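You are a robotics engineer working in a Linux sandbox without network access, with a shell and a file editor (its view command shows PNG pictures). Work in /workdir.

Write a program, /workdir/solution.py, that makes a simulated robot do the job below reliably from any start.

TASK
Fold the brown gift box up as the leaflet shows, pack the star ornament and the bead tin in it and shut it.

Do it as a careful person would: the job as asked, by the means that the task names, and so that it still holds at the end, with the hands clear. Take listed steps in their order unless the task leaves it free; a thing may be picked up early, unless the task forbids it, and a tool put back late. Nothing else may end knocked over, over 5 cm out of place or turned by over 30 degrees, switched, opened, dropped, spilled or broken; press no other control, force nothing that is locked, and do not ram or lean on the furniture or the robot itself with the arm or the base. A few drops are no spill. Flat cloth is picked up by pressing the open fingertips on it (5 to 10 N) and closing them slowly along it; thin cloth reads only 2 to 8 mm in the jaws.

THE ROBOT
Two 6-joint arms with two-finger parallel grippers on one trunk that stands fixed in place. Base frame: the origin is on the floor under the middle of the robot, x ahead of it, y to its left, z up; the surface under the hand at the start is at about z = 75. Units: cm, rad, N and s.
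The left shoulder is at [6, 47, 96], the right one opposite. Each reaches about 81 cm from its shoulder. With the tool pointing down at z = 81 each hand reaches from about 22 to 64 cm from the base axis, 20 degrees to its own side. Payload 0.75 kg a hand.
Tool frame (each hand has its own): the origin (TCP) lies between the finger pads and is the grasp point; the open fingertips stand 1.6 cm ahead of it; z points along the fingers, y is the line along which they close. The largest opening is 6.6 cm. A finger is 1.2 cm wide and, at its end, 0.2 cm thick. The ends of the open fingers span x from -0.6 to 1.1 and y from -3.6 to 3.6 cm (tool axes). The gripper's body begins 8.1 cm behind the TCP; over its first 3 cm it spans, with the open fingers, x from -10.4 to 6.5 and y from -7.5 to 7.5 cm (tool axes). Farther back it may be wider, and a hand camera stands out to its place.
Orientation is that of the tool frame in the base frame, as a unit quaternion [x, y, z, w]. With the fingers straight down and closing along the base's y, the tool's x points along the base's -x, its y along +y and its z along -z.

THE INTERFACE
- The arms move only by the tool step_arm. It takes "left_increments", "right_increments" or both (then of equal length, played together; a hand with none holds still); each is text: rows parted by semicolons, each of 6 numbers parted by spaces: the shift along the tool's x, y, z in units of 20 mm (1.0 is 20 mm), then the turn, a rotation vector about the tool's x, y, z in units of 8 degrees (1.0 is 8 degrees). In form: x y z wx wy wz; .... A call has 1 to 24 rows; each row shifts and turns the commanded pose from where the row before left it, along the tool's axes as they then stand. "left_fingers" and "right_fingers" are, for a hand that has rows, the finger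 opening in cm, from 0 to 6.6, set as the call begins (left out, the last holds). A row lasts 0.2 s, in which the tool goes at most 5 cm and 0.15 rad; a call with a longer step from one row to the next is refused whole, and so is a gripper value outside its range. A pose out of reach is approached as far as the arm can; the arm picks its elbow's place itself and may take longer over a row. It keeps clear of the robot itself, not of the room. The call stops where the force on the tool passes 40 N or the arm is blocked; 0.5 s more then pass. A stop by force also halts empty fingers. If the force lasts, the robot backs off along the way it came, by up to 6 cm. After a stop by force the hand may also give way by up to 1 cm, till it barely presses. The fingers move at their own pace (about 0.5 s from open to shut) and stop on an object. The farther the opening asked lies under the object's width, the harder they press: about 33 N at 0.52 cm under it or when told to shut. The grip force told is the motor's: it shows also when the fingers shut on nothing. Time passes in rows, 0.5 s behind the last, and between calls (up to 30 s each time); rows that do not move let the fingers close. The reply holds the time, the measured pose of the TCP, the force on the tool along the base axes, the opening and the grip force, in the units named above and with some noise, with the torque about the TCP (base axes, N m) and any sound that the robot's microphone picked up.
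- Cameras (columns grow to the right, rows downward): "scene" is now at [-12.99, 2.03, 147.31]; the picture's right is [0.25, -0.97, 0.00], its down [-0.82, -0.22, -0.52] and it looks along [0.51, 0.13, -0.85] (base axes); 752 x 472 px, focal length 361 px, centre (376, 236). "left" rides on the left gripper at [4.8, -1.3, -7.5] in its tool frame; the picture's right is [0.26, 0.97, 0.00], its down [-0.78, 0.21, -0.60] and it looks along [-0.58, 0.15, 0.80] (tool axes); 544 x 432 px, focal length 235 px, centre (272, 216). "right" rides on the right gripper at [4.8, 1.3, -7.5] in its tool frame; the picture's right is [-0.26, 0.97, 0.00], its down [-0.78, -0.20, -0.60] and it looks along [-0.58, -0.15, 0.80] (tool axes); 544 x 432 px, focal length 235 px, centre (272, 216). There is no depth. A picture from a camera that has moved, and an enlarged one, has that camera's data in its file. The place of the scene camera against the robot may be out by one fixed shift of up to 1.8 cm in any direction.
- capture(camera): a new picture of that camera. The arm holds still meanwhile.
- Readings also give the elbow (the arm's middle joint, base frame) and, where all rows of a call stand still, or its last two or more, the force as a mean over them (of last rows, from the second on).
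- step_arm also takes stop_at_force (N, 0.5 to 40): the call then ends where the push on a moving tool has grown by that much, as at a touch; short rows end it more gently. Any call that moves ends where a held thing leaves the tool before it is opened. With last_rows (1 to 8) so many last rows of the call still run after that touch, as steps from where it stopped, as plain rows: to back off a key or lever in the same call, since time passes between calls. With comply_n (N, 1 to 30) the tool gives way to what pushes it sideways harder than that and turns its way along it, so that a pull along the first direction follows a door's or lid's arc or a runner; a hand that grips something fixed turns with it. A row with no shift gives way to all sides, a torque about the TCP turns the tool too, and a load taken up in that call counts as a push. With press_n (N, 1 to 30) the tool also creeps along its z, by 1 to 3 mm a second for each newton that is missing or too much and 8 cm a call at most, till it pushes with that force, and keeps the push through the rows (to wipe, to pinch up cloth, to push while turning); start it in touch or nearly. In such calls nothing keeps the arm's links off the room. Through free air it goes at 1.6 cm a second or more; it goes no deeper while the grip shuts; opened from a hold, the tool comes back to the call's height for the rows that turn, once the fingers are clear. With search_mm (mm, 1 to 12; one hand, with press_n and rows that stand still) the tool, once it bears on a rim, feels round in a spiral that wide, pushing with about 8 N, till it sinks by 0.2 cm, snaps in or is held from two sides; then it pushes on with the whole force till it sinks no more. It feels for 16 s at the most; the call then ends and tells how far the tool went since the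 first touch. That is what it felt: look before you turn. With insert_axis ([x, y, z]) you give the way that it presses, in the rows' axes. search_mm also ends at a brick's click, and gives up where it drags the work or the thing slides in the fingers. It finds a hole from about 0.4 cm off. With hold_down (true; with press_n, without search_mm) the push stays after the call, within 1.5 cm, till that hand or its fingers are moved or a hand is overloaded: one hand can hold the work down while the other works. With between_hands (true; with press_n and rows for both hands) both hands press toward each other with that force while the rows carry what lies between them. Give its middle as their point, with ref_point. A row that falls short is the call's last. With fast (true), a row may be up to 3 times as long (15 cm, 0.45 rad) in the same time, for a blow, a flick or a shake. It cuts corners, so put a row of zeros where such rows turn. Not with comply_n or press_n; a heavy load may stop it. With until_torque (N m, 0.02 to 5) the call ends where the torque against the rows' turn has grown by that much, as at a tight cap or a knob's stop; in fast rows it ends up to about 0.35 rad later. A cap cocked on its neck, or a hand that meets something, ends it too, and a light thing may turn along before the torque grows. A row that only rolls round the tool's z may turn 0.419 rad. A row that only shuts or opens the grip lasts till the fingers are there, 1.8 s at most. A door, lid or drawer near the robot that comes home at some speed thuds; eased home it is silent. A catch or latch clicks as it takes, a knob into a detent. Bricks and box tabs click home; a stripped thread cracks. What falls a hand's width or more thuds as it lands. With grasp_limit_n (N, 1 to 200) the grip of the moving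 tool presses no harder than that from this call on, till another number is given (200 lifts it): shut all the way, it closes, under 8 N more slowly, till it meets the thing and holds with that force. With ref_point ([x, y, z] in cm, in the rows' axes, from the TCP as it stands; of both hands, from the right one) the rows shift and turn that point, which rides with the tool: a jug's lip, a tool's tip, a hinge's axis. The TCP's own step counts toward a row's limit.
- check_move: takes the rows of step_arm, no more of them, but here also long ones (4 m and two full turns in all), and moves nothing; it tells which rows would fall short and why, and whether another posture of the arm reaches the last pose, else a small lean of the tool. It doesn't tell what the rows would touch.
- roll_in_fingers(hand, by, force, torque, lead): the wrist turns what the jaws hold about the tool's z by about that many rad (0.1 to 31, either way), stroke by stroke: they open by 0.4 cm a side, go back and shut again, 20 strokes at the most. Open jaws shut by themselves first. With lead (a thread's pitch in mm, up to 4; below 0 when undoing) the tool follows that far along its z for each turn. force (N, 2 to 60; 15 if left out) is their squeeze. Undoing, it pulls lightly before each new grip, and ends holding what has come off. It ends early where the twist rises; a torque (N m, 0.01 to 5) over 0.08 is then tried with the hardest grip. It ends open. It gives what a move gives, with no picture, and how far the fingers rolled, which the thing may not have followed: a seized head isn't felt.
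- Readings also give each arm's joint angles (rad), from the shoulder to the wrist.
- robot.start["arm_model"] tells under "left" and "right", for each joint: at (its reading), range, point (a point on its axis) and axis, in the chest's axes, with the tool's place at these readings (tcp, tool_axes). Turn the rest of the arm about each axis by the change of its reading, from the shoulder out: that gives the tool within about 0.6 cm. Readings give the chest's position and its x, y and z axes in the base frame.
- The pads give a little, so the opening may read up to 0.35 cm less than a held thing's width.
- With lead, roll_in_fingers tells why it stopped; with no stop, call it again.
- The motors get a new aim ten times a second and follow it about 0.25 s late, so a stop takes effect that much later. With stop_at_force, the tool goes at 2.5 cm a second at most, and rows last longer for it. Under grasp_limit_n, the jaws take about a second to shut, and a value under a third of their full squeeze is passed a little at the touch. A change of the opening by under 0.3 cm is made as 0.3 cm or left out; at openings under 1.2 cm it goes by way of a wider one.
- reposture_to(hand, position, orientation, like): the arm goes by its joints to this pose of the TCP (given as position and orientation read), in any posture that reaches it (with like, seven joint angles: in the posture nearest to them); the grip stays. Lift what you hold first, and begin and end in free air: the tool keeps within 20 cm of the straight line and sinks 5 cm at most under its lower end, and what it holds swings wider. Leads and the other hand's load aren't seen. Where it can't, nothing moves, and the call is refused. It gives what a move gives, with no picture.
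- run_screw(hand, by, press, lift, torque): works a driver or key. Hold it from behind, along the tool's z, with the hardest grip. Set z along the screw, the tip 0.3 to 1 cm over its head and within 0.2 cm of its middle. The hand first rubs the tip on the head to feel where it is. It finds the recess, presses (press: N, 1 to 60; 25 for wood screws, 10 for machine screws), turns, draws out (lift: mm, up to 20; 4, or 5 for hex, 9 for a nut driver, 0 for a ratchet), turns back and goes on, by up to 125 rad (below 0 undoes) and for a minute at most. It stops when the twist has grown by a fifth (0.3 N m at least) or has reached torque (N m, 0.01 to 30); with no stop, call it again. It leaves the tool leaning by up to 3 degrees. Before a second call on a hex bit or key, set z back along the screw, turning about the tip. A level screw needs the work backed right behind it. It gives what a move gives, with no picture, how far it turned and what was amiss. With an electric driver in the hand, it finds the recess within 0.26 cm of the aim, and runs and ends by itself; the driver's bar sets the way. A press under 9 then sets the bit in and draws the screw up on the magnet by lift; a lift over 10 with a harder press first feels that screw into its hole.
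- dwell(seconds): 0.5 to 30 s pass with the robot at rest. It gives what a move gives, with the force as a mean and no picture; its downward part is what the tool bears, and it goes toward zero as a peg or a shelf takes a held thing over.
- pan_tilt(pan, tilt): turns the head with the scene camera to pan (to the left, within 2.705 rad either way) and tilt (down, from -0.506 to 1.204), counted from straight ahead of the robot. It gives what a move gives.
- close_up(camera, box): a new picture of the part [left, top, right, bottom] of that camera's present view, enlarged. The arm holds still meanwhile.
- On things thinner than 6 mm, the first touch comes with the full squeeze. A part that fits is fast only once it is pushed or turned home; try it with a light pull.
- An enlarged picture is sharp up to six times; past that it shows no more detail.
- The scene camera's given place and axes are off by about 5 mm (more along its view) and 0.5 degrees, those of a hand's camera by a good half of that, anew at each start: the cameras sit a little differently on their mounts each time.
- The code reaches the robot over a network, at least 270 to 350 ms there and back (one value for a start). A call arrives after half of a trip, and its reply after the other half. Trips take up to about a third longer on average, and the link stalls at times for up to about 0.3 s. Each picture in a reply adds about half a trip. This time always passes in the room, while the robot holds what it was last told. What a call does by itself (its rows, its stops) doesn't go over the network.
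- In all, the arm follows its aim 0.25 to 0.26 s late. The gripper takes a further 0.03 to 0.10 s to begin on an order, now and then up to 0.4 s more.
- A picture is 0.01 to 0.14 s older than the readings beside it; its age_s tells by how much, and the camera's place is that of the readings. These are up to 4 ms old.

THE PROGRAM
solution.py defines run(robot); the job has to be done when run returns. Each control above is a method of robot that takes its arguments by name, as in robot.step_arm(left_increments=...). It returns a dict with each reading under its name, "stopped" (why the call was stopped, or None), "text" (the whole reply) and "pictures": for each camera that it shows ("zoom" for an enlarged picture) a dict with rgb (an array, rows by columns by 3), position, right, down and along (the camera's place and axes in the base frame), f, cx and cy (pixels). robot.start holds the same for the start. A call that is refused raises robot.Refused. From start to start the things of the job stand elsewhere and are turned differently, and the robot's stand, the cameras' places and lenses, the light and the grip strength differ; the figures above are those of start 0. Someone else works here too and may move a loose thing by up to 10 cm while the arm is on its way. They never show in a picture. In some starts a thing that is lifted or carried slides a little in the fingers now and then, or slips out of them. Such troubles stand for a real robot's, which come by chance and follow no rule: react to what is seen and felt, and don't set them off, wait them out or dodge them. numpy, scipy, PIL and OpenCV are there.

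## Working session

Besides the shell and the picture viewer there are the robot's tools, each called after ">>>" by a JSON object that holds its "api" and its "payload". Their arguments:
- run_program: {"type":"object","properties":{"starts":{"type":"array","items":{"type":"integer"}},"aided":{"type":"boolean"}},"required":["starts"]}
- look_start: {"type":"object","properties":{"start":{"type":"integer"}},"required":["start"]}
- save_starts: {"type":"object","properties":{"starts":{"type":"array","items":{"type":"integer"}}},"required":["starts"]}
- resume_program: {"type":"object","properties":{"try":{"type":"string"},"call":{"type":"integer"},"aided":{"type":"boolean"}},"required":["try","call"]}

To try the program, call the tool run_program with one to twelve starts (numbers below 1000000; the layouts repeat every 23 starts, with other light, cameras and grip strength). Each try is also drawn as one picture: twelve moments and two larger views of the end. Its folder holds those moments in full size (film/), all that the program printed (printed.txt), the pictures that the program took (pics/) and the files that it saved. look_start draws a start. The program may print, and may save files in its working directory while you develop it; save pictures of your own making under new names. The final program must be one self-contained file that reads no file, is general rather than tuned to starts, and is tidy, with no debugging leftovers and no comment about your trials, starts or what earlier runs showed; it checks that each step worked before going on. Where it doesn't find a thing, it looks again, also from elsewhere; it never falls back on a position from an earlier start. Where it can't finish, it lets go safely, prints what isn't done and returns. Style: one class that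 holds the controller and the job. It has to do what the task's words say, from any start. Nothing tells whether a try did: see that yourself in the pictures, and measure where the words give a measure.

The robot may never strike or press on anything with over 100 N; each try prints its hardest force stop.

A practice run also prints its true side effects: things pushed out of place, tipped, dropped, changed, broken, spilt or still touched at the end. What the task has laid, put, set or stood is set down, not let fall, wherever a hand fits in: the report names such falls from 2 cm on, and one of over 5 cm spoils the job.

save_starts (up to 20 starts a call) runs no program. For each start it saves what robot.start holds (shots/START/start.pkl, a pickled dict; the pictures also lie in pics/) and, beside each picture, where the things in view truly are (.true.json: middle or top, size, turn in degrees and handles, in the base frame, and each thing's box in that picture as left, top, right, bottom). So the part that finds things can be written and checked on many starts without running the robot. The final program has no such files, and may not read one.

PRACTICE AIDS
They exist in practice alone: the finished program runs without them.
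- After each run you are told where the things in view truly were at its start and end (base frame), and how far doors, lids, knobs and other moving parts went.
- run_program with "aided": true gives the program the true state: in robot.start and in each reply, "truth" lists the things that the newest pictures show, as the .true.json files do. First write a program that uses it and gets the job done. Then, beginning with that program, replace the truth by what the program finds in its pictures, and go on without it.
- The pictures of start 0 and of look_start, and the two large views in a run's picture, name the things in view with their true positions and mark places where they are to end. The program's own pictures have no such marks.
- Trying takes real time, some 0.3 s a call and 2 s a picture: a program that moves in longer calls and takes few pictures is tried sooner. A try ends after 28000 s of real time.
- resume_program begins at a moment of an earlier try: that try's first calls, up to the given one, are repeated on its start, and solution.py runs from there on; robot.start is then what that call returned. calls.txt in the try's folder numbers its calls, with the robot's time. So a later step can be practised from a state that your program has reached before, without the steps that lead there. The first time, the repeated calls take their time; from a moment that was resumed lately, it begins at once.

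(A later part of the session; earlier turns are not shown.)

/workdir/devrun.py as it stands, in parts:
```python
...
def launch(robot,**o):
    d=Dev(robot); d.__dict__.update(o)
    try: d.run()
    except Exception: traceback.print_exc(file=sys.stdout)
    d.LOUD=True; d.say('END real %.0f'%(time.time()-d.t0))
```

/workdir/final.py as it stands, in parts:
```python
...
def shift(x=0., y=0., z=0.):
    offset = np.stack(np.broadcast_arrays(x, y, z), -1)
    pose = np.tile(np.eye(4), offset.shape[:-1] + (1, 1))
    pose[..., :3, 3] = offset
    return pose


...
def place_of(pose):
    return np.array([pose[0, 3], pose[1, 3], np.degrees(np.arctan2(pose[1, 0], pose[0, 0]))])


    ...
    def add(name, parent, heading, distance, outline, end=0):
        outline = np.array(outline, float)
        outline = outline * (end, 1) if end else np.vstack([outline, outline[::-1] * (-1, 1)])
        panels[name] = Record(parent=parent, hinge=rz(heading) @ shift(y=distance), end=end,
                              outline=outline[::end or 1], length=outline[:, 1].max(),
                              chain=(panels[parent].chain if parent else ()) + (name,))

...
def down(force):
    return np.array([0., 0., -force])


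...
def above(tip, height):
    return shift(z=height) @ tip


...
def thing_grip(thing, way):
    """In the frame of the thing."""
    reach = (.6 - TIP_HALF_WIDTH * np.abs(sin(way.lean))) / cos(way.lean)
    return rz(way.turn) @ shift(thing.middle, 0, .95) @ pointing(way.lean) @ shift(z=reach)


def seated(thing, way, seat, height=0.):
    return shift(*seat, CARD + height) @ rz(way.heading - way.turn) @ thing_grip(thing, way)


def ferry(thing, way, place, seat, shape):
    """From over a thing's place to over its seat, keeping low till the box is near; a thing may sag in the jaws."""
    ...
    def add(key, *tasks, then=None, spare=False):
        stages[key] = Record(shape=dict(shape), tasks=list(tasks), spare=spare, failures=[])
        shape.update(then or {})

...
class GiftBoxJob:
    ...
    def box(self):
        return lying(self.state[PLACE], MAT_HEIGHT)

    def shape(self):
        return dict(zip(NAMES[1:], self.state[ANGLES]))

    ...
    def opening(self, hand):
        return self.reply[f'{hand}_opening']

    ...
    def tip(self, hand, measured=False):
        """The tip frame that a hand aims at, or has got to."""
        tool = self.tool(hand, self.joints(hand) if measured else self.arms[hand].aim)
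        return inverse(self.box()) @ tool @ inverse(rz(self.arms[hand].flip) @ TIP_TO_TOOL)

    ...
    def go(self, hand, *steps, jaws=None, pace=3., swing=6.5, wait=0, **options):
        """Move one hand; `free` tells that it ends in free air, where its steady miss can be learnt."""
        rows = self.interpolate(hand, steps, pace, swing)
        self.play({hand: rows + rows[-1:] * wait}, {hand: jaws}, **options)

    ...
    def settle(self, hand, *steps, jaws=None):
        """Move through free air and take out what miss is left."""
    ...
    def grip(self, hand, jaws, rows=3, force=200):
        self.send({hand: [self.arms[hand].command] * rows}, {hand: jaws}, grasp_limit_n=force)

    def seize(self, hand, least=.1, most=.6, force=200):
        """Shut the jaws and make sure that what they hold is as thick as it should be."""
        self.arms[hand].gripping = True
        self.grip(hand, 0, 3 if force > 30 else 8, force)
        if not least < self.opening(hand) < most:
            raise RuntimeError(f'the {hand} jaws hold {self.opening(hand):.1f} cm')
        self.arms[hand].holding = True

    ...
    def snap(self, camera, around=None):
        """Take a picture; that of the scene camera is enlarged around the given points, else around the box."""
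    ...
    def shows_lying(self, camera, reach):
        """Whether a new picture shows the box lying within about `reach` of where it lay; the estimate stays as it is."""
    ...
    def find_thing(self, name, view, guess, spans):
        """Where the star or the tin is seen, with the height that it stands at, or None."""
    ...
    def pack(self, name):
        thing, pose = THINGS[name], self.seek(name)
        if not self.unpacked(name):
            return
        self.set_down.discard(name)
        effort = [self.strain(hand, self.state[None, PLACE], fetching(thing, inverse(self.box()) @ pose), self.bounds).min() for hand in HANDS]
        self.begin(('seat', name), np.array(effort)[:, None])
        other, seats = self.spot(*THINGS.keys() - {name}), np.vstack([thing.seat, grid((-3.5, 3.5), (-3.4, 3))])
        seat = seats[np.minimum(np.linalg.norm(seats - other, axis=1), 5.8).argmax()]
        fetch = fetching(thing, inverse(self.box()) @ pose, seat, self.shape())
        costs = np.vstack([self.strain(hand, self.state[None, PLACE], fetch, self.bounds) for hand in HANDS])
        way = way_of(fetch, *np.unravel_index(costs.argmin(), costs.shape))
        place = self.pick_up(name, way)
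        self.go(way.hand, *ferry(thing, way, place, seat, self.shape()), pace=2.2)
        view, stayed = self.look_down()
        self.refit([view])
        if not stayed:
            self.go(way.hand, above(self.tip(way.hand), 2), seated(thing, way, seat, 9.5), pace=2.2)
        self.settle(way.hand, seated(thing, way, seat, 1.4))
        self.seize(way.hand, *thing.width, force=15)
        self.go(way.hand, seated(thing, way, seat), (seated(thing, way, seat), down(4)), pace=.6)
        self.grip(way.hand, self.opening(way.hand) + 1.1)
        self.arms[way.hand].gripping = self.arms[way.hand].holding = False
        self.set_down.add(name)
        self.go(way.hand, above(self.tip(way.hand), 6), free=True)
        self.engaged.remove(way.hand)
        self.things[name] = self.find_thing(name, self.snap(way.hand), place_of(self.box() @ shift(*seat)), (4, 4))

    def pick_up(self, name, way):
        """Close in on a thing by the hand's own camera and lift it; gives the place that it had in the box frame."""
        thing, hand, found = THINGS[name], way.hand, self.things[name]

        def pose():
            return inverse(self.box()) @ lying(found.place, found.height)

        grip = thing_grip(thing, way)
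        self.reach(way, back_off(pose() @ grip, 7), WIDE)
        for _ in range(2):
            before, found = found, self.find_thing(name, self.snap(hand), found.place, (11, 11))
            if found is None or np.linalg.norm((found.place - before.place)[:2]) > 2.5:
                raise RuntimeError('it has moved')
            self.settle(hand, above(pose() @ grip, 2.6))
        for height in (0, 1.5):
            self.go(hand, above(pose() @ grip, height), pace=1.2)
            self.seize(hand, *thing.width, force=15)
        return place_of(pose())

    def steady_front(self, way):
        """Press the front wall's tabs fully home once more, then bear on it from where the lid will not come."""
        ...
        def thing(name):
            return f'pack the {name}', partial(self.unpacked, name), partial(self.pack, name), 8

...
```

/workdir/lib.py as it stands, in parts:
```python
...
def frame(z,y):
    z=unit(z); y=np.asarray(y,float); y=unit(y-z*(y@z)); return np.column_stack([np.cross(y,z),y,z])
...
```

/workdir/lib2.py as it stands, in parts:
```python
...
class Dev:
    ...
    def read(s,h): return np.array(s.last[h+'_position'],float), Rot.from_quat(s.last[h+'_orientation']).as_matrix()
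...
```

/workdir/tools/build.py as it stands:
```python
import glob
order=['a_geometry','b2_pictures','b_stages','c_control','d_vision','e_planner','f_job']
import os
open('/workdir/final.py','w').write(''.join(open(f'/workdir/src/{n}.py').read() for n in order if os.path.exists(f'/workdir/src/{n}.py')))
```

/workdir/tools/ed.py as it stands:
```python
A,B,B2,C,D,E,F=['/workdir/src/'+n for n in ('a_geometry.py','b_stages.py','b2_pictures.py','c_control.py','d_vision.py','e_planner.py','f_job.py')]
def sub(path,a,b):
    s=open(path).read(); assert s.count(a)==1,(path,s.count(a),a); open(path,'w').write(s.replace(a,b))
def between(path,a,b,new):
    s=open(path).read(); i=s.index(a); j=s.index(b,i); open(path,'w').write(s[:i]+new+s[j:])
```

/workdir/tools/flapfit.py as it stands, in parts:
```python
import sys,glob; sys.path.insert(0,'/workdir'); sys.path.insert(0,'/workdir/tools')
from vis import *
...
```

>>> {"api": "resume_program", "payload": {"try": "108_start288", "call": 503, "aided": true}}

```text
start 288: the program ran to its end; ended at 1511 s after 152 calls; force stops 0; side effects: star ornament was let fall 4 cm into its place; picture: runs/115_start288/film.png
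truly, at the start (base frame, cm): brown gift box middle [42.5, 2.8, 75.1], turned 151.0 degrees; star ornament middle [40.2, 30.5, 76.4], turned -80.0 degrees; brown gift box inside top [42.4, 2.7, 75.3], turned 151.0 degrees; bead tin middle [49.5, 30.5, 76.4], turned -90.0 degrees; brown gift box back wall middle [37.3, -6.6, 75.1], turned to -0.0 degrees (shut 90.0, open 0.0); brown gift box right back ear middle [28.4, -1.6, 75.1], turned to 0.0 degrees (shut 90.0, open 0.0); folded yellow t-shirt middle [40.0, 46.5, 78.1], turned -89.0 degrees; brown gift box right side middle [33.5, 7.7, 75.1], turned to -0.0 degrees (shut 90.0, open 0.0); folded red t-shirt middle [41.0, 46.9, 76.0], turned -91.0 degrees; brown gift box lid middle [32.4, -15.5, 75.1], turned to 0.0 degrees (shut 90.0, open 0.0); brown gift box right lid wing middle [24.2, -11.4, 75.1], turned to 0.0 degrees (shut 90.0, open 0.0); brown gift box left back ear middle [46.3, -11.4, 75.1], turned to 0.0 degrees (shut 90.0, open 0.0); ornament board middle [45.0, 30.5, 75.3], turned -90.0 degrees; brown gift box left side middle [51.4, -2.0, 75.1], turned to -0.0 degrees (shut 90.0, open 0.0); brown gift box front wall middle [47.6, 12.3, 75.1], turned to -0.0 degrees (shut 90.0, open 0.0); brown gift box left lid wing middle [40.3, -20.2, 75.1], turned to 0.0 degrees (shut 90.0, open 0.0)
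truly, at the end (base frame, cm): brown gift box middle [51.0, -23.6, 75.1], turned -125.0 degrees; star ornament middle [42.4, -16.4, 75.8], turned 131.0 degrees; brown gift box inside top [51.1, -23.7, 75.3], turned -125.0 degrees; bead tin middle [49.5, 30.5, 76.4], turned -90.0 degrees; folded yellow t-shirt middle [40.0, 46.5, 78.1], turned -89.0 degrees; paint dabber middle [39.0, -34.5, 78.9], turned 90.0 degrees; folded red t-shirt middle [41.0, 46.9, 76.0], turned -91.0 degrees; brown gift box right side middle [46.6, -29.9, 77.7], turned to 90.5 degrees (shut 90.0, open 0.0); orange beaker middle [49.0, -36.1, 77.3], turned 88.0 degrees; ornament board middle [45.0, 30.5, 75.3], turned -90.0 degrees; brown gift box wall top middle [44.6, -19.1, 80.3], turned to 87.9 degrees (shut 90.0, open 0.0); brown gift box right lid wing middle [59.4, -38.3, 85.6], turned to 90.6 degrees (shut 90.0, open 0.0); brown gift box front wall middle [44.3, -18.9, 77.7], turned to 89.5 degrees (shut 90.0, open 0.0); brown gift box inner wall middle [44.9, -19.3, 77.8], turned to 91.2 degrees (shut 90.0, open 0.0); brown gift box right back ear middle [54.8, -32.1, 77.7], turned to 86.2 degrees (shut 90.0, open 0.0); brown gift box lid flap middle [67.3, -35.1, 92.4], turned to 65.6 degrees (shut 90.0, open 0.0)
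truly, parts that move: brown gift box back wall turns from 90 (shut) to 0 (open) degrees: -0 at the start, -0 to 34.5 on the way, 32.7 at the end; brown gift box right back ear turns from 90 (shut) to 0 (open) degrees: 0 at the start, 0 to 86.5 on the way, 86.2 at the end; brown gift box right side turns from 90 (shut) to 0 (open) degrees: -0 at the start, -0 to 90.5 on the way, 90.5 at the end; brown gift box lid turns from 90 (shut) to 0 (open) degrees: 0 at the start, 0 to 23.6 on the way, 23.3 at the end; brown gift box right lid wing turns from 90 (shut) to 0 (open) degrees: 0 at the start, 0 to 90.6 on the way, 90.6 at the end; brown gift box left back ear turns from 90 (shut) to 0 (open) degrees: 0 at the start, 0 to 87 on the way, 86.8 at the end; brown gift box left side turns from 90 (shut) to 0 (open) degrees: -0 at the start, -0 to 90.9 on the way, 90.8 at the end; brown gift box front wall turns from 90 (shut) to 0 (open) degrees: -0 at the start, -0 to 89.9 on the way, 89.5 at the end
Trying to pack the star ornament: stopped in row 2 (left hand): the held thing left the tool; the commanded pose is now the measured one.
Trying to pack the star ornament: the left arm cannot reach that far.
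Trying to pack the star ornament: the left arm cannot reach that far.
Trying to pack the star ornament: the right jaws hold 0.0 cm.
Trying to pack the star ornament: the box has moved.
Trying to pack the star ornament: the box has moved.
Trying to pack the star ornament: the box has moved.
Trying to pack the star ornament: the box has moved.
Not done: pack the star ornament; pack the bead tin; shut the lid
[655 1508s] END real 223
```

```bash
cd /workdir; d=$(ls -td runs/* | head -1); echo $d; grep -v "  move" $d/log.txt | cut -c1-220
```

```text
runs/115_start288
[503 1204s] GOAL pack the star ornament lack 20 real 55
[505 1204s] thing 1 star ornament scene (array([ 40.2,  30.2, -28. ]), np.float64(75.6), 0.81) ([40.2, 30.5, 76.4], -80.0, 0)
[509 1244s] look [37.5 -5.8 23.2] -> [37.5 -6.1 24. ] True true [37.4 -5.9 23. ]
[509 1244s] fit 59 ls 0s true [37.4 -5.9 23. ] perr [0.1 0.  0.4]  | flap=66(+4) Rf=90(+7)
[514 1255s] haul left [37.5 -5.9 23.4] -> [41.5  7.5  7.5]
[518 1262s] look [41.5  7.5  7.5] -> [41.2  7.5  6.3] True true [41.4  7.4  7. ]
[518 1262s] fit 60 sl 0s true [41.4  7.4  7. ] perr [-0.1  0.1 -0.1]  | Rf=90(+6)
[518 1262s] BEGIN seat star ornament [41.3  7.5  6.9] cost 0.1 ['left 0 0 150 180']
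[518 1262s] pick left 144.0 0.0 150.0 180.0
[521 1267s] look [41.3  7.5  6.9] -> [41.3  7.5  6.9] True true [41.4  7.4  7. ]
[521 1267s] fit 61 ls 0s true [41.4  7.4  7. ] perr [-0.1  0.1 -0.1]  | 
[522 1267s] thing 2 star ornament left (array([ 40.2,  30.6, -24. ]), np.float64(75.6), 1.0) ([40.2, 30.5, 76.4], -80.0, 0)
[524 1270s] thing 3 star ornament left (array([ 40.4,  30.4, -24. ]), np.float64(75.6), 1.0) ([40.2, 30.5, 76.4], -80.0, 0)
[528 1280s] TEXT stopped in row 2 (left hand): the held thing left the tool; the commanded pose is now the measured one
[528 1280s] TROUBLE pack the star ornament stopped in row 2 (left hand): the held thing left the tool; the commanded pose is now the measured one @ ['pack', 'pick_up', 'pick_up', 'go', 'play', 'play', 'send', 'send']
[532 1287s] anchor left moved [-0.1  0.  -0.1] bias [ 1.8  3.8  8.2  1.8 -4.7  1.2]
[533 1288s] anchor right moved [-0.  -0.  -0.1] bias [ 2.  14.2  2.9 -2.4  5.7  0.6]
[534 1288s] look [41.3  7.5  6.9] -> [41.3  7.5  6.1] True true [41.4  7.4  7. ]
[534 1288s] fit 62 sl 0s true [41.4  7.4  7. ] perr [-0.1  0.1 -0.2]  | 
[534 1288s] GOAL pack the star ornament lack 20 real 93
[536 1288s] thing 4 star ornament scene (array([ 39.9,  30.7, -27. ]), np.float64(75.6), 0.83) ([39.9, 30.7, 76.4], -80.0, 0)
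[536 1288s] BEGIN seat star ornament [41.3  7.5  6.8] cost 1.7 ['left 0 0 0 0']
[536 1288s] pick left 144.0 0.0 150.0 180.0
[539 1295s] look [41.3  7.5  6.8] -> [41.3  7.5  6.8] True true [41.4  7.4  7. ]
[539 1295s] fit 63 ls 0s true [41.4  7.4  7. ] perr [-0.1  0.1 -0.2]  | 
[540 1295s] thing 5 star ornament left (array([ 39.9,  30.9, -27. ]), np.float64(75.6), 1.0) ([39.9, 30.7, 76.4], -80.0, 0)
[543 1299s] thing 6 star ornament left (array([ 40.1,  30.6, -26. ]), np.float64(75.6), 0.99) ([39.9, 30.7, 76.4], -80.0, 0)
[551 1314s] look [41.3  7.5  6.8] -> [42.3 -3.  17.6] False true [42.5 -3.1 18. ]
[551 1314s] fit 64 s 0s true [42.5 -3.1 18. ] perr [-0.1  0.1  0.1]  | Rf=90(+4)
[551 1314s] TROUBLE pack the star ornament the left arm cannot reach that far @ ['pack', 'go', 'interpolate']
[555 1324s] look [42.4 -3.  18.1] -> [42.2 -3.6 19.7] True true [42.4 -3.8 20. ]
[555 1324s] fit 65 sl 0s true [42.4 -3.8 20. ] perr [-0.   0.  -0.1]  | Rf=90(+4)
[555 1324s] GOAL pack the star ornament lack 20 real 114
[557 1324s] thing 7 star ornament scene (array([37.5,  6.9, 11. ]), np.float64(75.0), 0.94) ([37.6, 6.7, 75.8], -41.0, 0)
[557 1324s] BEGIN seat star ornament [42.4 -3.8 19.9] cost 0.9 ['right 0 0 210 180']
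[557 1324s] pick left 288.0 -20.0 240.0 180.0
[561 1333s] look [42.4 -3.8 19.9] -> [42.4 -3.8 19.9] True true [42.4 -3.8 20. ]
[561 1333s] fit 66 ls 0s true [42.4 -3.8 20. ] perr [-0.   0.  -0.1]  | Rf=90(+4)
[562 1333s] thing 8 star ornament left (array([37.7,  7.1, 11. ]), np.float64(75.0), 1.0) ([37.6, 6.7, 75.8], -41.0, 0)
[566 1339s] thing 9 star ornament left (array([37.7,  7. , 11. ]), np.float64(75.0), 1.0) ([37.6, 6.7, 75.8], -41.0, 0)
[576 1355s] look [42.4 -3.8 19.9] -> [ 45.  -14.1  35.1] False true [ 45.1 -14.4  35. ]
[576 1355s] fit 67 s 0s true [ 45.1 -14.4  35. ] perr [-0.   0.1 -0.1]  | 
[576 1355s] TROUBLE pack the star ornament the left arm cannot reach that far @ ['pack', 'go', 'interpolate']
[581 1367s] look [ 45.1 -14.3  34.9] -> [ 45.1 -14.3  34.9] True true [ 45.1 -14.4  35. ]
[581 1367s] fit 68 sl 0s true [ 45.1 -14.4  35. ] perr [ 0.   0.1 -0.1]  | 
[581 1367s] GOAL pack the star ornament lack 20 real 139
[583 1367s] thing 10 star ornament scene (array([ 38.9,  -5.1, -27. ]), np.float64(75.0), 0.9) ([38.9, -5.3, 75.8], -81.0, 0)
[583 1367s] BEGIN seat star ornament [ 45.1 -14.3  34.9] cost 0.5 ['right 0 0 0 0']
[583 1367s] pick right 0.0 -10.0 150.0 180.0
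[587 1377s] look [ 45.1 -14.3  34.9] -> [ 44.9 -14.3  35.7] True true [ 45.1 -14.4  35. ]
[587 1377s] fit 69 rs 1s true [ 45.1 -14.4  35. ] perr [-0.   0.1 -0. ]  | 
[588 1377s] thing 11 star ornament right (array([ 39. ,  -5.1, -27. ]), np.float64(75.0), 1.0) ([38.9, -5.3, 75.8], -81.0, 0)
[593 1384s] thing 12 star ornament right (array([ 39.2,  -5.1, -27. ]), np.float64(75.0), 1.0) ([38.9, -5.3, 75.8], -81.0, 0)
[606 1411s] look [ 45.1 -14.3  35. ] -> [ 50.  -23.5 -36. ] False true [ 51.  -23.6  55. ]
[606 1411s] fit 70 s 0s true [ 51.  -23.6  55. ] perr [ -0.7   0.1 -90.2]  | Rb=86(+3)
[610 1424s] TROUBLE pack the star ornament the right jaws hold 0.0 cm @ ['pack', 'seize']
[614 1432s] look [ 50.3 -23.5 -35.2] -> [ 50.3 -23.3 -36. ] True true [ 51.  -23.6  55. ]
[614 1432s] fit 71 sr 1s true [ 51.  -23.6  55. ] perr [ -0.5   0.4 -90.2]  | front=90(+6) Rb=86(+4)
[615 1432s] look [ 50.5 -23.2 -35.2] -> [ 50.5 -23.2 -35.2] True true [ 51.  -23.6  55. ]
[615 1432s] fit 72 s 3s true [ 51.  -23.6  55. ] perr [ -0.4   0.5 -90. ]  | front=90(+7) flap=66(+8) Rb=86(+9)
[615 1432s] GOAL pack the star ornament lack 20 real 179
[617 1432s] thing 13 star ornament scene (array([ 42. , -16.4,  41. ]), np.float64(75.0), 0.92) ([42.4, -16.4, 75.8], 131.0, 0)
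[617 1432s] BEGIN seat star ornament [ 50.6 -23.1 -35. ] cost 1.3 ['right 0 -10 180 180']
[617 1432s] pick right 288.0 0.0 270.0 180.0
[624 1453s] look [ 50.6 -23.1 -35. ] -> [ 50.6 -23.1 -34.8] False true [ 51.  -23.6  55. ]
[624 1453s] TROUBLE pack the star ornament the box has moved @ ['pack', 'pick_up', 'pick_up', 'reach']
[625 1453s] look [ 50.6 -23.1 -34.8] -> [ 50.6 -23.1 -34.8] True true [ 51.  -23.6  55. ]
[625 1453s] fit 73 s 0s true [ 51.  -23.6  55. ] perr [ -0.5   0.4 -90. ]  | front=90(+7) flap=66(+9) Rb=86(+9)
[625 1453s] GOAL pack the star ornament lack 20 real 191
[627 1453s] thing 14 star ornament scene (array([ 41.9, -16.3, -33. ]), np.float64(75.0), 0.9) ([42.4, -16.4, 75.8], 131.0, 0)
[627 1453s] BEGIN seat star ornament [ 50.5 -23.2 -35. ] cost 2.5 ['right 0 10 30 0']
[627 1453s] pick right 0.0 0.0 270.0 180.0
[634 1472s] look [ 50.5 -23.2 -35. ] -> [ 50.6 -23.1 -34.8] False true [ 51.  -23.6  55. ]
[634 1472s] TROUBLE pack the star ornament the box has moved @ ['pack', 'pick_up', 'pick_up', 'reach']
[635 1472s] look [ 50.6 -23.1 -34.8] -> [ 50.6 -23.1 -34.8] True true [ 51.  -23.6  55. ]
[635 1472s] fit 74 s 0s true [ 51.  -23.6  55. ] perr [ -0.5   0.4 -90. ]  | front=90(+7) flap=66(+9) Rb=86(+9)
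[635 1472s] GOAL pack the star ornament lack 20 real 202
[637 1472s] thing 15 star ornament scene (array([ 42. , -16.4, -31. ]), np.float64(75.0), 0.89) ([42.4, -16.4, 75.8], 131.0, 0)
[637 1472s] BEGIN seat star ornament [ 50.5 -23.2 -35. ] cost 4.1 ['right 0 0 150 0']
[637 1472s] pick right 0.0 0.0 270.0 180.0
[644 1490s] look [ 50.5 -23.2 -35. ] -> [ 50.6 -23.1 -34.8] False true [ 51.  -23.6  55. ]
[644 1490s] TROUBLE pack the star ornament the box has moved @ ['pack', 'pick_up', 'pick_up', 'reach']
[645 1490s] look [ 50.6 -23.1 -34.8] -> [ 50.6 -23.1 -34.8] True true [ 51.  -23.6  55. ]
[645 1490s] fit 75 s 0s true [ 51.  -23.6  55. ] perr [ -0.5   0.4 -90. ]  | front=90(+7) flap=66(+10) Rb=86(+10)
[645 1490s] GOAL pack the star ornament lack 20 real 213
[647 1490s] thing 16 star ornament scene (array([ 41.9, -16.4, -30. ]), np.float64(75.0), 0.91) ([42.4, -16.4, 75.8], 131.0, 0)
[647 1490s] BEGIN seat star ornament [ 50.5 -23.2 -35. ] cost 5.7 ['right 0 -10 210 180']
[647 1490s] pick right 0.0 0.0 270.0 180.0
[654 1508s] look [ 50.5 -23.2 -35. ] -> [ 50.6 -23.1 -34.8] False true [ 51.  -23.6  55. ]
[654 1508s] TROUBLE pack the star ornament the box has moved @ ['pack', 'pick_up', 'pick_up', 'reach']
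[655 1508s] look [ 50.6 -23.1 -34.8] -> [ 50.6 -23.1 -34.8] True true [ 51.  -23.6  55. ]
[655 1508s] fit 76 s 0s true [ 51.  -23.6  55. ] perr [ -0.5   0.5 -89.9]  | front=90(+7) flap=66(+10) Rb=86(+10)
[655 1508s] END real 223
```

```bash
cd /workdir; python - <<'EOF'
import sys; sys.path.insert(0,'/workdir/tools')
from ed import *
s=open(F).read()
a=s.index("        place = self.pick_up(name, way)\n")
b=s.index("    def pick_up(self, name, way):")
new='''        source = self.pick_up(name, way)
        path = ferry(thing, way, place_of(source), seat, self.shape())
        self.go(way.hand, *path, pace=2.2)
        if not self.shows_lying('scene', .5):
            self.go(way.hand, *path[::-1], pace=2.2)
            self.put_down(thing, way.hand, source @ thing_grip(thing, way))
            raise RuntimeError('the box has moved')
        self.put_down(thing, way.hand, seated(thing, way, seat))
        self.set_down.add(name)
        self.things[name] = self.find_thing(name, self.snap(way.hand), place_of(self.box() @ shift(*seat)), (4, 4))

'''
s=s[:a]+new+s[b:]
s=s.replace("gives the place that it had in the box frame.","gives the pose that it had in the box frame.")
s=s.replace('''        return place_of(pose())

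''','''        return pose()

    def put_down(self, thing, hand, tip):
        self.settle(hand, above(tip, 1.4))
        self.seize(hand, *thing.width, force=15)
        self.go(hand, tip, (tip, down(4)), pace=.6)
        self.grip(hand, self.opening(hand) + 1.1)
        self.arms[hand].gripping = self.arms[hand].holding = False
        self.go(hand, above(self.tip(hand), 6), free=True)
        self.engaged.remove(hand)

''')
open(F,'w').write(s)
EOF
python tools/build.py; diff final.py old/final_110.py; grep -n "seated(" src/*.py; sed -n 108,148p src/d_vision.py
```

```text
587c587
<     """From over a thing's place to over its seat, keeping low till the box is near; a thing may sag in the jaws."""
---
>     """From over a thing's place to over its seat, keeping low till the box is near."""
591c591
<     heights = np.maximum.accumulate((in_the_way * (rim[:, 2] + 2.5)).max(1, initial=3.5))
---
>     heights = np.maximum.accumulate((in_the_way * (rim[:, 2] + 1.5)).max(1, initial=3.5))
1984,1991c1984,1990
<         source = self.pick_up(name, way)
<         path = ferry(thing, way, place_of(source), seat, self.shape())
<         self.go(way.hand, *path, pace=2.2)
<         if not self.shows_lying('scene', .5):
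<             self.go(way.hand, *path[::-1], pace=2.2)
<             self.put_down(thing, way.hand, source @ thing_grip(thing, way))
<             raise RuntimeError('the box has moved')
<         self.put_down(thing, way.hand, seated(thing, way, seat))
---
>         place = self.pick_up(name, way)
>         self.go(way.hand, *ferry(thing, way, place, seat, self.shape()), pace=2.2)
>         self.settle(way.hand, seated(thing, way, seat, 1.4))
>         self.seize(way.hand, *thing.width, force=15)
>         self.go(way.hand, seated(thing, way, seat), (seated(thing, way, seat), down(4)), pace=.6)
>         self.grip(way.hand, self.opening(way.hand) + 1.1)
>         self.arms[way.hand].gripping = self.arms[way.hand].holding = False
1992a1992,1993
>         self.go(way.hand, above(self.tip(way.hand), 6), free=True)
>         self.engaged.remove(way.hand)
1996c1997
<         """Close in on a thing by the hand's own camera and lift it; gives the pose that it had in the box frame."""
---
>         """Close in on a thing by the hand's own camera and lift it; gives the place that it had in the box frame."""
2012,2021c2013
<         return pose()
< 
<     def put_down(self, thing, hand, tip):
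<         self.settle(hand, above(tip, 1.4))
<         self.seize(hand, *thing.width, force=15)
<         self.go(hand, tip, (tip, down(4)), pace=.6)
<         self.grip(hand, self.opening(hand) + 1.1)
<         self.arms[hand].gripping = self.arms[hand].holding = False
<         self.go(hand, above(self.tip(hand), 6), free=True)
<         self.engaged.remove(hand)
---
>         return place_of(pose())
src/b_stages.py:178:def seated(thing, way, seat, height=0.):
src/b_stages.py:278:        onward = ferry(thing, way, place_of(pose), seat, shape) + [seated(thing, way, seat)] if shape else []
src/b_stages.py:369:        add(('seat', name), task(lambda way: [seated(thing, way, thing.seat, height) for height in (0, 6.5)], plain, shape,
src/f_job.py:444:        self.put_down(thing, way.hand, seated(thing, way, seat))
        return total

    def edges(self, view, shape, panels, reach):
        """Look for the visible outline pieces of some panels within about `reach` of where they should be."""
        camera, frames = self.camera_pose(view), self.box() @ panel_frames(shape)
        eye, chosen = camera[:3, 3], np.flatnonzero(panels[PIECES.panel])
        frame = frames[PIECES.panel[chosen]]
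        along, outward, points = (np.einsum('nij,nj->ni', frame[:, :3, :3], part[chosen])
                                  for part in (PIECES.along, PIECES.outward, PIECES.centre))
        points = points + frame[:, :3, 3]
        across = unit(np.cross(along, points - eye))
        across *= np.sign((across * outward).sum(1))[:, None]
        slant = (frame[:, :3, 2] * across).sum(1)
        points = points + frame[:, :3, 2] * np.sign(slant)[:, None] * CARD / 2
        cut_face = CARD * np.abs(slant) * (((eye - points) * outward).sum(1) > 0)
        depth = first_hit(frames, eye, points + .06 * across, PIECES.panel[chosen])
        distance, bare = (points - eye) @ camera[:3, 2], np.isinf(depth)
        inside = (np.abs(project(view, inverse(camera), points) / view.size - .5) < .485).all(1)
        keep = inside & (distance > 3) & (depth > -.25) & (bare | ~PIECES.crease[chosen])
        chosen, points, along, across, cut_face, distance, bare = (
            part[keep] for part in (chosen, points, along, across, cut_face, distance, bare))
        step = np.maximum(.06, distance / view.focus)[:, None]
        count = int(np.clip(2.2 * reach / .06, 3, 30)) + 7
        offsets = np.arange(-count, count + 1) * step
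        lines = points[:, None] + along[:, None] * (PIECES.size[chosen, None] * np.linspace(-.4, .4, 6))[..., None]
        seen = project(view, inverse(camera), lines[:, None] + (offsets[..., None] * across[:, None])[:, :, None])
        score = edge_scores(view, seen, bare, np.rint(cut_face[:, None] / step).astype(int))
        peak = (score[:, 1:-1] >= score[:, :-2]) & (score[:, 1:-1] > score[:, 2:])
        gated = score[:, 1:-1] * peak * np.exp(-.5 * (offsets[:, 1:-1] / np.maximum(reach, 1.2 * step)) ** 2)
        rows, best = np.arange(len(score)), gated.argmax(1) + 1
        before, at, after = (score[rows, best + k] for k in (-1, 0, 1))
        offset = offsets[rows, best] + step[:, 0] * np.clip(.5 * (before - after) / np.minimum(before - 2 * at + after, -1e-6), -.5, .5)
        return Record(panel=PIECES.panel[chosen], size=PIECES.size[chosen], points=points, across=across, offset=offset,
                      strength=np.minimum(gated.max(1, initial=0), 1), pixel=distance / view.focus,
                      open=sample(view.open, seen[:, count]).mean(1) > .9)

    def agreement(self, view, shape, panels, par=.3):
        """By how much a picture shows the outline just where it should be, over a share of its length that counts as par."""
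        found = self.edges(view, shape, panels, .12)
        return (found.size * found.open * (found.strength - par)).sum()
```

```bash
cd /workdir; python - <<'EOF'
import sys; sys.path.insert(0,'/workdir/tools')
from ed import *
sub(B,"for height in (0, 6.5)]","for height in (0, 7.5)]")
EOF
python tools/build.py; cat > solution.py <<'EOF'
import sys; sys.path.insert(0,'/workdir')
import final, devrun
from final import *
def run(robot):
    old=final.ferry; count=[0]
    def low(thing,way,place,seat,shape):
        path=old(thing,way,place,seat,shape)
        if path[0].ndim>2: return path
        count[0]+=1
        if count[0] not in (1,3): return path
        top=max(p[2,3] for p in path)
        return [above(p,-3.0*(p[2,3]>top-.1)) for p in path]
    final.ferry=low
    devrun.launch(robot,REPAIR=False,STOP='shut',resume='/workdir/runs/108_start288/ck503.pkl')
EOF
```

```text
(no output)
```

>>> {"api": "resume_program", "payload": {"try": "108_start288", "call": 503, "aided": true}}

```text
start 288: the program ran to its end; ended at 1524 s after 161 calls; force stops 0; side effects: none; picture: runs/116_start288/film.png
truly, at the start (base frame, cm): brown gift box middle [42.5, 2.8, 75.1], turned 151.0 degrees; star ornament middle [40.2, 30.5, 76.4], turned -80.0 degrees; brown gift box inside top [42.4, 2.7, 75.3], turned 151.0 degrees; bead tin middle [49.5, 30.5, 76.4], turned -90.0 degrees; brown gift box back wall middle [37.3, -6.6, 75.1], turned to -0.0 degrees (shut 90.0, open 0.0); brown gift box right back ear middle [28.4, -1.6, 75.1], turned to 0.0 degrees (shut 90.0, open 0.0); folded yellow t-shirt middle [40.0, 46.5, 78.1], turned -89.0 degrees; brown gift box right side middle [33.5, 7.7, 75.1], turned to -0.0 degrees (shut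 90.0, open 0.0); folded red t-shirt middle [41.0, 46.9, 76.0], turned -91.0 degrees; brown gift box lid middle [32.4, -15.5, 75.1], turned to 0.0 degrees (shut 90.0, open 0.0); brown gift box right lid wing middle [24.2, -11.4, 75.1], turned to 0.0 degrees (shut 90.0, open 0.0); brown gift box left back ear middle [46.3, -11.4, 75.1], turned to 0.0 degrees (shut 90.0, open 0.0); ornament board middle [45.0, 30.5, 75.3], turned -90.0 degrees; brown gift box left side middle [51.4, -2.0, 75.1], turned to -0.0 degrees (shut 90.0, open 0.0); brown gift box front wall middle [47.6, 12.3, 75.1], turned to -0.0 degrees (shut 90.0, open 0.0); brown gift box left lid wing middle [40.3, -20.2, 75.1], turned to 0.0 degrees (shut 90.0, open 0.0)
truly, at the end (base frame, cm): brown gift box middle [39.7, 7.3, 75.1], turned 173.0 degrees; star ornament middle [35.7, 8.3, 76.1], turned -56.0 degrees; brown gift box inside top [39.6, 7.2, 75.3], turned 173.0 degrees; bead tin middle [35.7, 4.1, 77.1], turned 32.0 degrees; folded yellow t-shirt middle [40.0, 46.5, 78.1], turned -89.0 degrees; paint dabber middle [39.0, -34.5, 78.9], turned 90.0 degrees; folded red t-shirt middle [41.0, 46.9, 76.0], turned -91.0 degrees; brown gift box lid flap middle [37.1, -12.3, 92.4], turned to 65.6 degrees (shut 90.0, open 0.0); ornament board middle [45.0, 30.5, 75.3], turned -90.0 degrees; orange beaker middle [49.0, -36.0, 77.3], turned 90.0 degrees; brown gift box wall top middle [40.7, 15.1, 80.2], turned to 91.5 degrees (shut 90.0, open 0.0); brown gift box front wall middle [40.7, 15.5, 77.7], turned to 89.5 degrees (shut 90.0, open 0.0); brown gift box right lid wing middle [30.6, -6.8, 85.7], turned to 90.6 degrees (shut 90.0, open 0.0); brown gift box lid middle [37.5, -9.2, 84.3], turned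 to 23.3 degrees (shut 90.0, open 0.0); brown gift box inner wall middle [40.6, 14.7, 77.7], turned to 87.7 degrees (shut 90.0, open 0.0); brown gift box left lid wing middle [44.9, -8.7, 85.7], turned to 89.8 degrees (shut 90.0, open 0.0)
truly, parts that move: brown gift box back wall turns from 90 (shut) to 0 (open) degrees: -0 at the start, -0 to 34.5 on the way, 33 at the end; brown gift box right back ear turns from 90 (shut) to 0 (open) degrees: 0 at the start, 0 to 86.5 on the way, 86.2 at the end; brown gift box right side turns from 90 (shut) to 0 (open) degrees: -0 at the start, -0 to 90.5 on the way, 90.5 at the end; brown gift box lid turns from 90 (shut) to 0 (open) degrees: 0 at the start, 0 to 23.5 on the way, 23.3 at the end; brown gift box right lid wing turns from 90 (shut) to 0 (open) degrees: 0 at the start, 0 to 90.6 on the way, 90.6 at the end; brown gift box left back ear turns from 90 (shut) to 0 (open) degrees: 0 at the start, 0 to 87 on the way, 86.8 at the end; brown gift box left side turns from 90 (shut) to 0 (open) degrees: -0 at the start, -0 to 90.9 on the way, 90.8 at the end; brown gift box front wall turns from 90 (shut) to 0 (open) degrees: -0 at the start, -0 to 89.9 on the way, 89.5 at the end
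Trying to pack the star ornament: the box has moved.
Trying to pack the bead tin: the box has moved.
Not done: shut the lid
[664 1523s] END real 235
```

```bash
cd /workdir; d=$(ls -td runs/* | head -1); echo $d; grep -v "  move" $d/log.txt | cut -c1-200
```

```text
runs/116_start288
[503 1204s] GOAL pack the star ornament lack 20 real 56
[505 1204s] thing 1 star ornament scene (array([ 40.2,  30.2, -28. ]), np.float64(75.6), 0.81) ([40.2, 30.5, 76.4], -80.0, 0)
[509 1244s] fit 59 ls 0s true [37.4 -5.9 23. ] perr [0.1 0.1 0.3]  | flap=66(+4) Rf=90(+7)
[514 1255s] haul left [37.5 -5.8 23.3] -> [41.5  7.5  7.5]
[518 1263s] fit 60 sl 0s true [41.3  7.5  7. ] perr [-0.1  0.1  0.2]  | Rf=90(+6)
[518 1263s] BEGIN seat star ornament [41.2  7.6  7.2] cost 0.1 ['left 0 0 150 180']
[518 1263s] pick left 144.0 0.0 150.0 180.0
[521 1268s] fit 61 ls 0s true [41.3  7.5  7. ] perr [-0.1  0.1  0.1]  | 
[522 1268s] thing 2 star ornament left (array([ 40.4,  30.6, -24. ]), np.float64(75.6), 1.0) ([40.2, 30.5, 76.4], -80.0, 0)
[524 1271s] thing 3 star ornament left (array([ 40.3,  30.6, -27. ]), np.float64(75.6), 1.0) ([40.2, 30.5, 76.4], -80.0, 0)
[533 1288s] lying seat star ornament scene False 0.05 of 246 [42.2 -3.  18. ] 0
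[539 1300s] TROUBLE pack the star ornament the box has moved @ ['pack']
[543 1305s] fit 62 s 0s true [42.3 -3.  18. ] perr [-0.1  0.1  0.3]  | 
[543 1305s] GOAL pack the star ornament lack 20 real 107
[545 1305s] thing 4 star ornament scene (array([ 39.9,  30.7, -30. ]), np.float64(75.6), 0.82) ([39.9, 30.9, 76.4], -82.0, 0)
[549 1315s] fit 63 ls 0s true [42.3 -3.  18. ] perr [-0.1  0.1  0.3]  | Rf=90(+3)
[556 1329s] haul left [42.2 -2.9 18.3] -> [45.5 12.  -7.5]
[560 1337s] fit 64 sl 0s true [45.5 12.  -8. ] perr [-0.   0.   0.2]  | Rf=90(+3)
[560 1337s] BEGIN seat star ornament [45.5 12.  -7.8] cost 0.7 ['left 0 0 0 0']
[560 1337s] pick left 144.0 0.0 150.0 180.0
[563 1341s] fit 65 ls 0s true [45.5 12.  -8. ] perr [-0.   0.   0.2]  | 
[564 1341s] thing 5 star ornament left (array([ 40.1,  30.9, -29. ]), np.float64(75.6), 1.0) ([39.9, 30.9, 76.4], -82.0, 0)
[568 1347s] thing 6 star ornament left (array([ 39.9,  31. , -28. ]), np.float64(75.6), 0.98) ([39.9, 30.9, 76.4], -82.0, 0)
[575 1362s] lying seat star ornament scene True 0.91 of 254 [45.5 12.  -8. ] 0
[583 1373s] thing 7 star ornament left (array([41.9, 12.5, -0.8]), 75.3, 1.0) ([41.8, 12.3, 76.1], -55.0, 0)
[586 1379s] fit 66 sl 0s true [45.5 12.  -8. ] perr [-0.   0.   0.2]  | 
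[586 1379s] GOAL pack the bead tin lack 20 real 150
[588 1379s] thing 8 bead tin scene (array([49.3, 30.4,  0. ]), np.float64(75.6), 0.84) ([49.5, 30.5, 76.4], -90.0, 0)
[588 1379s] BEGIN seat bead tin [45.5 12.  -7.8] cost 0.1 ['left 0 0 0 0']
[588 1379s] pick left 140.0 0.0 180.0 180.0
[591 1386s] fit 67 ls 0s true [45.5 12.  -8. ] perr [-0.   0.   0.2]  | 
[592 1386s] thing 9 bead tin left (array([49.1, 30.6,  0. ]), np.float64(75.6), 1.0) ([49.5, 30.5, 76.4], -90.0, 0)
[595 1390s] thing 10 bead tin left (array([49.3, 30.6,  0. ]), np.float64(75.6), 1.0) ([49.5, 30.5, 76.4], -90.0, 0)
[602 1404s] lying seat bead tin scene False 0.07 of 245 [ 43.9   1.6 -22. ] 0
[608 1417s] TROUBLE pack the bead tin the box has moved @ ['pack']
[612 1421s] fit 68 s 0s true [ 43.9   1.6 -22. ] perr [-0.   0.1  0.5]  | 
[612 1421s] GOAL pack the bead tin lack 20 real 176
[614 1421s] thing 11 bead tin scene (array([49.3, 30.4,  0. ]), np.float64(75.6), 0.84) ([49.6, 30.5, 76.4], -89.0, 0)
[615 1421s] bear left -3.0 0.0 135.0 180.0
[618 1431s] fit 69 ls 1s true [ 43.9   1.6 -22. ] perr [-0.   0.1  0.5]  | Rf=90(+6)
[628 1454s] fit 70 ls 0s true [ 43.9   1.7 -21. ] perr [-0.1  0.1 -0.3]  | 
[633 1465s] haul left [ 43.8   1.8 -21.3] -> [39.5  7.5 -7.5]
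[637 1473s] fit 71 sl 0s true [39.7  7.4 -7. ] perr [-0.1  0.  -0.3]  | 
[637 1473s] BEGIN seat bead tin [39.6  7.4 -7.3] cost 0.6 ['left 0 0 180 180']
[637 1473s] pick left 80.0 -20.0 210.0 180.0
[640 1479s] fit 72 ls 0s true [39.7  7.4 -7. ] perr [-0.1  0.  -0.3]  | 
[641 1479s] thing 12 bead tin left (array([49.3, 30.6,  0. ]), np.float64(75.6), 1.0) ([49.6, 30.5, 76.4], -89.0, 0)
[643 1482s] thing 13 bead tin left (array([49.3, 30.6,  0. ]), np.float64(75.6), 1.0) ([49.6, 30.5, 76.4], -89.0, 0)
[654 1504s] lying seat bead tin scene True 0.91 of 245 [39.7  7.4 -7. ] 0
[661 1516s] thing 14 bead tin left (array([35.6,  4.1, -7.3]), 75.3, 0.85) ([35.7, 4.1, 77.1], 32.0, 26)
[664 1523s] fit 73 sl 0s true [39.7  7.3 -7. ] perr [-0.1  0.1 -0.3]  | 
[664 1523s] END real 235
```

```bash
cd /workdir; sed -n 92,135p src/e_planner.py; grep -n "things\b" src/*.py; sed -n 275,304p src/d_vision.py
```

```text
        return ways, costs[lead, option]

    def begin(self, key, extra=0., task=None):
        """Move the box first if that pays, then share the stage's tasks out between the hands; `task` replaces the leading one."""
        stage = self.stages[key]
        if task:
            stage.tasks[0] = task
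            self.tabulate(key)
        worth = (stage.table + extra + self.disfavour(key, self.places)).min((1, 2)) + stage.later
        for price in (MOVE_COST, 3 * MOVE_COST, BARRED, None):
            ways, cost = self.choose(key, extra)
            nearest = np.linalg.norm((self.places - self.state[PLACE]) / (1, 1, 4), axis=1).argmin()
            if price is None or not self.move_box(worth, cost + stage.later[nearest] - price):
                break
        self.chosen = stage, self.state[PLACE].copy(), ways
        return ways

    def move_box(self, worth, bid):
        """Take the box by a standing wall to a better place, if there is one that is worth less than the bid."""
        walls = ['front'] if self.locked() else [name for name in ('right side', 'left side') if self.angle(name) > 62]
        if worth.min() >= bid or not walls or self.angle('back', 'lid') > 135:
            return False
        self.survey()
        total, offers = worth + self.passage(), []
        for name in walls:
            grips = holding_front() if name == 'front' else carrying(name, self.angle(name))
            for lead, hand in enumerate(HANDS):
                effort = np.maximum(self.strain(hand, self.places, grips), self.strain(hand, self.state[None, PLACE], grips))
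                costs = (total[:, None] + effort / 3 + BARRED * (effort > BARRED)).min(0)
                offers.append((costs.min(), name, way_of(grips, lead, costs.argmin())))
        cost, name, way = min(offers, key=lambda offer: offer[0])
        if cost >= bid + 1:
            return False
        if name == 'front':
            self.hold_front(way)
        else:
            self.take(way, lambda: side_grip(name, way, self.angle(name)))
        self.haul(way.hand, worth)
        self.review()
        return True

    def haul(self, hand, worth, lift=.3):
        """Slide the box, held by a wall, to the best of the places that this grip can take it to, giving things a berth."""
        tip, here = self.tip(hand), self.state[PLACE].copy()
src/a_geometry.py:90:    """The poses of things that lie at (x, y, yaw)."""
src/b_stages.py:3:# ---------------------------------------------------------------------------- the things to pack
src/c_control.py:32:        self.things, self.set_down = {}, set()
src/e_planner.py:20:        """What it costs that the box comes near each of the other things, and that its base leaves the mat."""
src/e_planner.py:26:        """What it costs to slide the box to each of the places, coming nearer to things than it is already."""
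src/e_planner.py:134:        """Slide the box, held by a wall, to the best of the places that this grip can take it to, giving things a berth."""
src/f_job.py:413:        self.things[name] = found
src/f_job.py:418:        found = self.things.get(name)
src/f_job.py:446:        self.things[name] = self.find_thing(name, self.snap(way.hand), place_of(self.box() @ shift(*seat)), (4, 4))
src/f_job.py:450:        thing, hand, found = THINGS[name], way.hand, self.things[name]
    def survey(self):
        """Find the mat and what else lies on it; whatever is beyond its sides counts as occupied."""
        self.head = view = develop('scene', self.call('capture', camera='scene')['pictures']['scene'])
        xs, ys = np.arange(18, 90, .5), np.arange(-75, 55, .5)
        seen = self.pixels(view, grid(xs, ys, [MAT_HEIGHT])).reshape(len(xs), len(ys), 2)
        green = cv2.morphologyEx((sample(view.green, seen) > .5).astype(np.uint8), cv2.MORPH_CLOSE, np.ones((3, 3)))
        _, labels, stats, _ = cv2.connectedComponentsWithStats(green)
        rows, columns = np.nonzero(green.astype(bool) & (stats[labels, cv2.CC_STAT_AREA] > 200))
        if not len(rows):
            return False
        self.mat = np.percentile(np.c_[xs[rows], ys[columns]], (.3, 99.7), axis=0)
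        (near, right), (far, left) = self.mat
        self.clutter = []
        if self.state[PLACE].any():
            ground = grid(xs, ys, [MAT_HEIGHT])
            rays = unit(ground - self.camera_pose(view)[:3, 3])
            box = clearance((ground[:, None] - rays[:, None] * np.arange(0, 26, 1.5)[:, None]), 1.1,
                            panel_blocks(self.shape(), self.box())) < 0
            other = ((ground[:, :2] > self.mat[0] + .7) & (ground[:, :2] < (min(far, 62), left - .7))).all(1) & ~box
            other = other.reshape(green.shape) & ~green.astype(bool)
            other = cv2.morphologyEx(other.astype(np.uint8), cv2.MORPH_OPEN, np.ones((5, 5)))
            for contour in cv2.findContours(other, cv2.RETR_EXTERNAL, cv2.CHAIN_APPROX_SIMPLE)[0]:
                centre, size, yaw = cv2.minAreaRect(np.c_[xs[contour[:, 0, 1]], ys[contour[:, 0, 0]]].astype(np.float32))
                half = np.array(size) / 2 + .3
                top = BOARD_HEIGHT if half.max() > 6.5 and self.set_down == THINGS.keys() else 2.4
                self.clutter.append(block((*-half, -1), (*half, top), shift(*centre, MAT_HEIGHT) @ rz(yaw)))
        self.bounds = [block((-99, -199, 0), (19, 199, 84.5)), block((far - 1, -199, 0), (199, 199, 140)),
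                       block((30, -199, 0), (199, right - 2, 85)), block((0, left + 1, 0), (199, 199, 81))]
        self.obstacles = self.bounds + [(frame, low - .5, high + .5) for frame, low, high in self.clutter]
        return True
```

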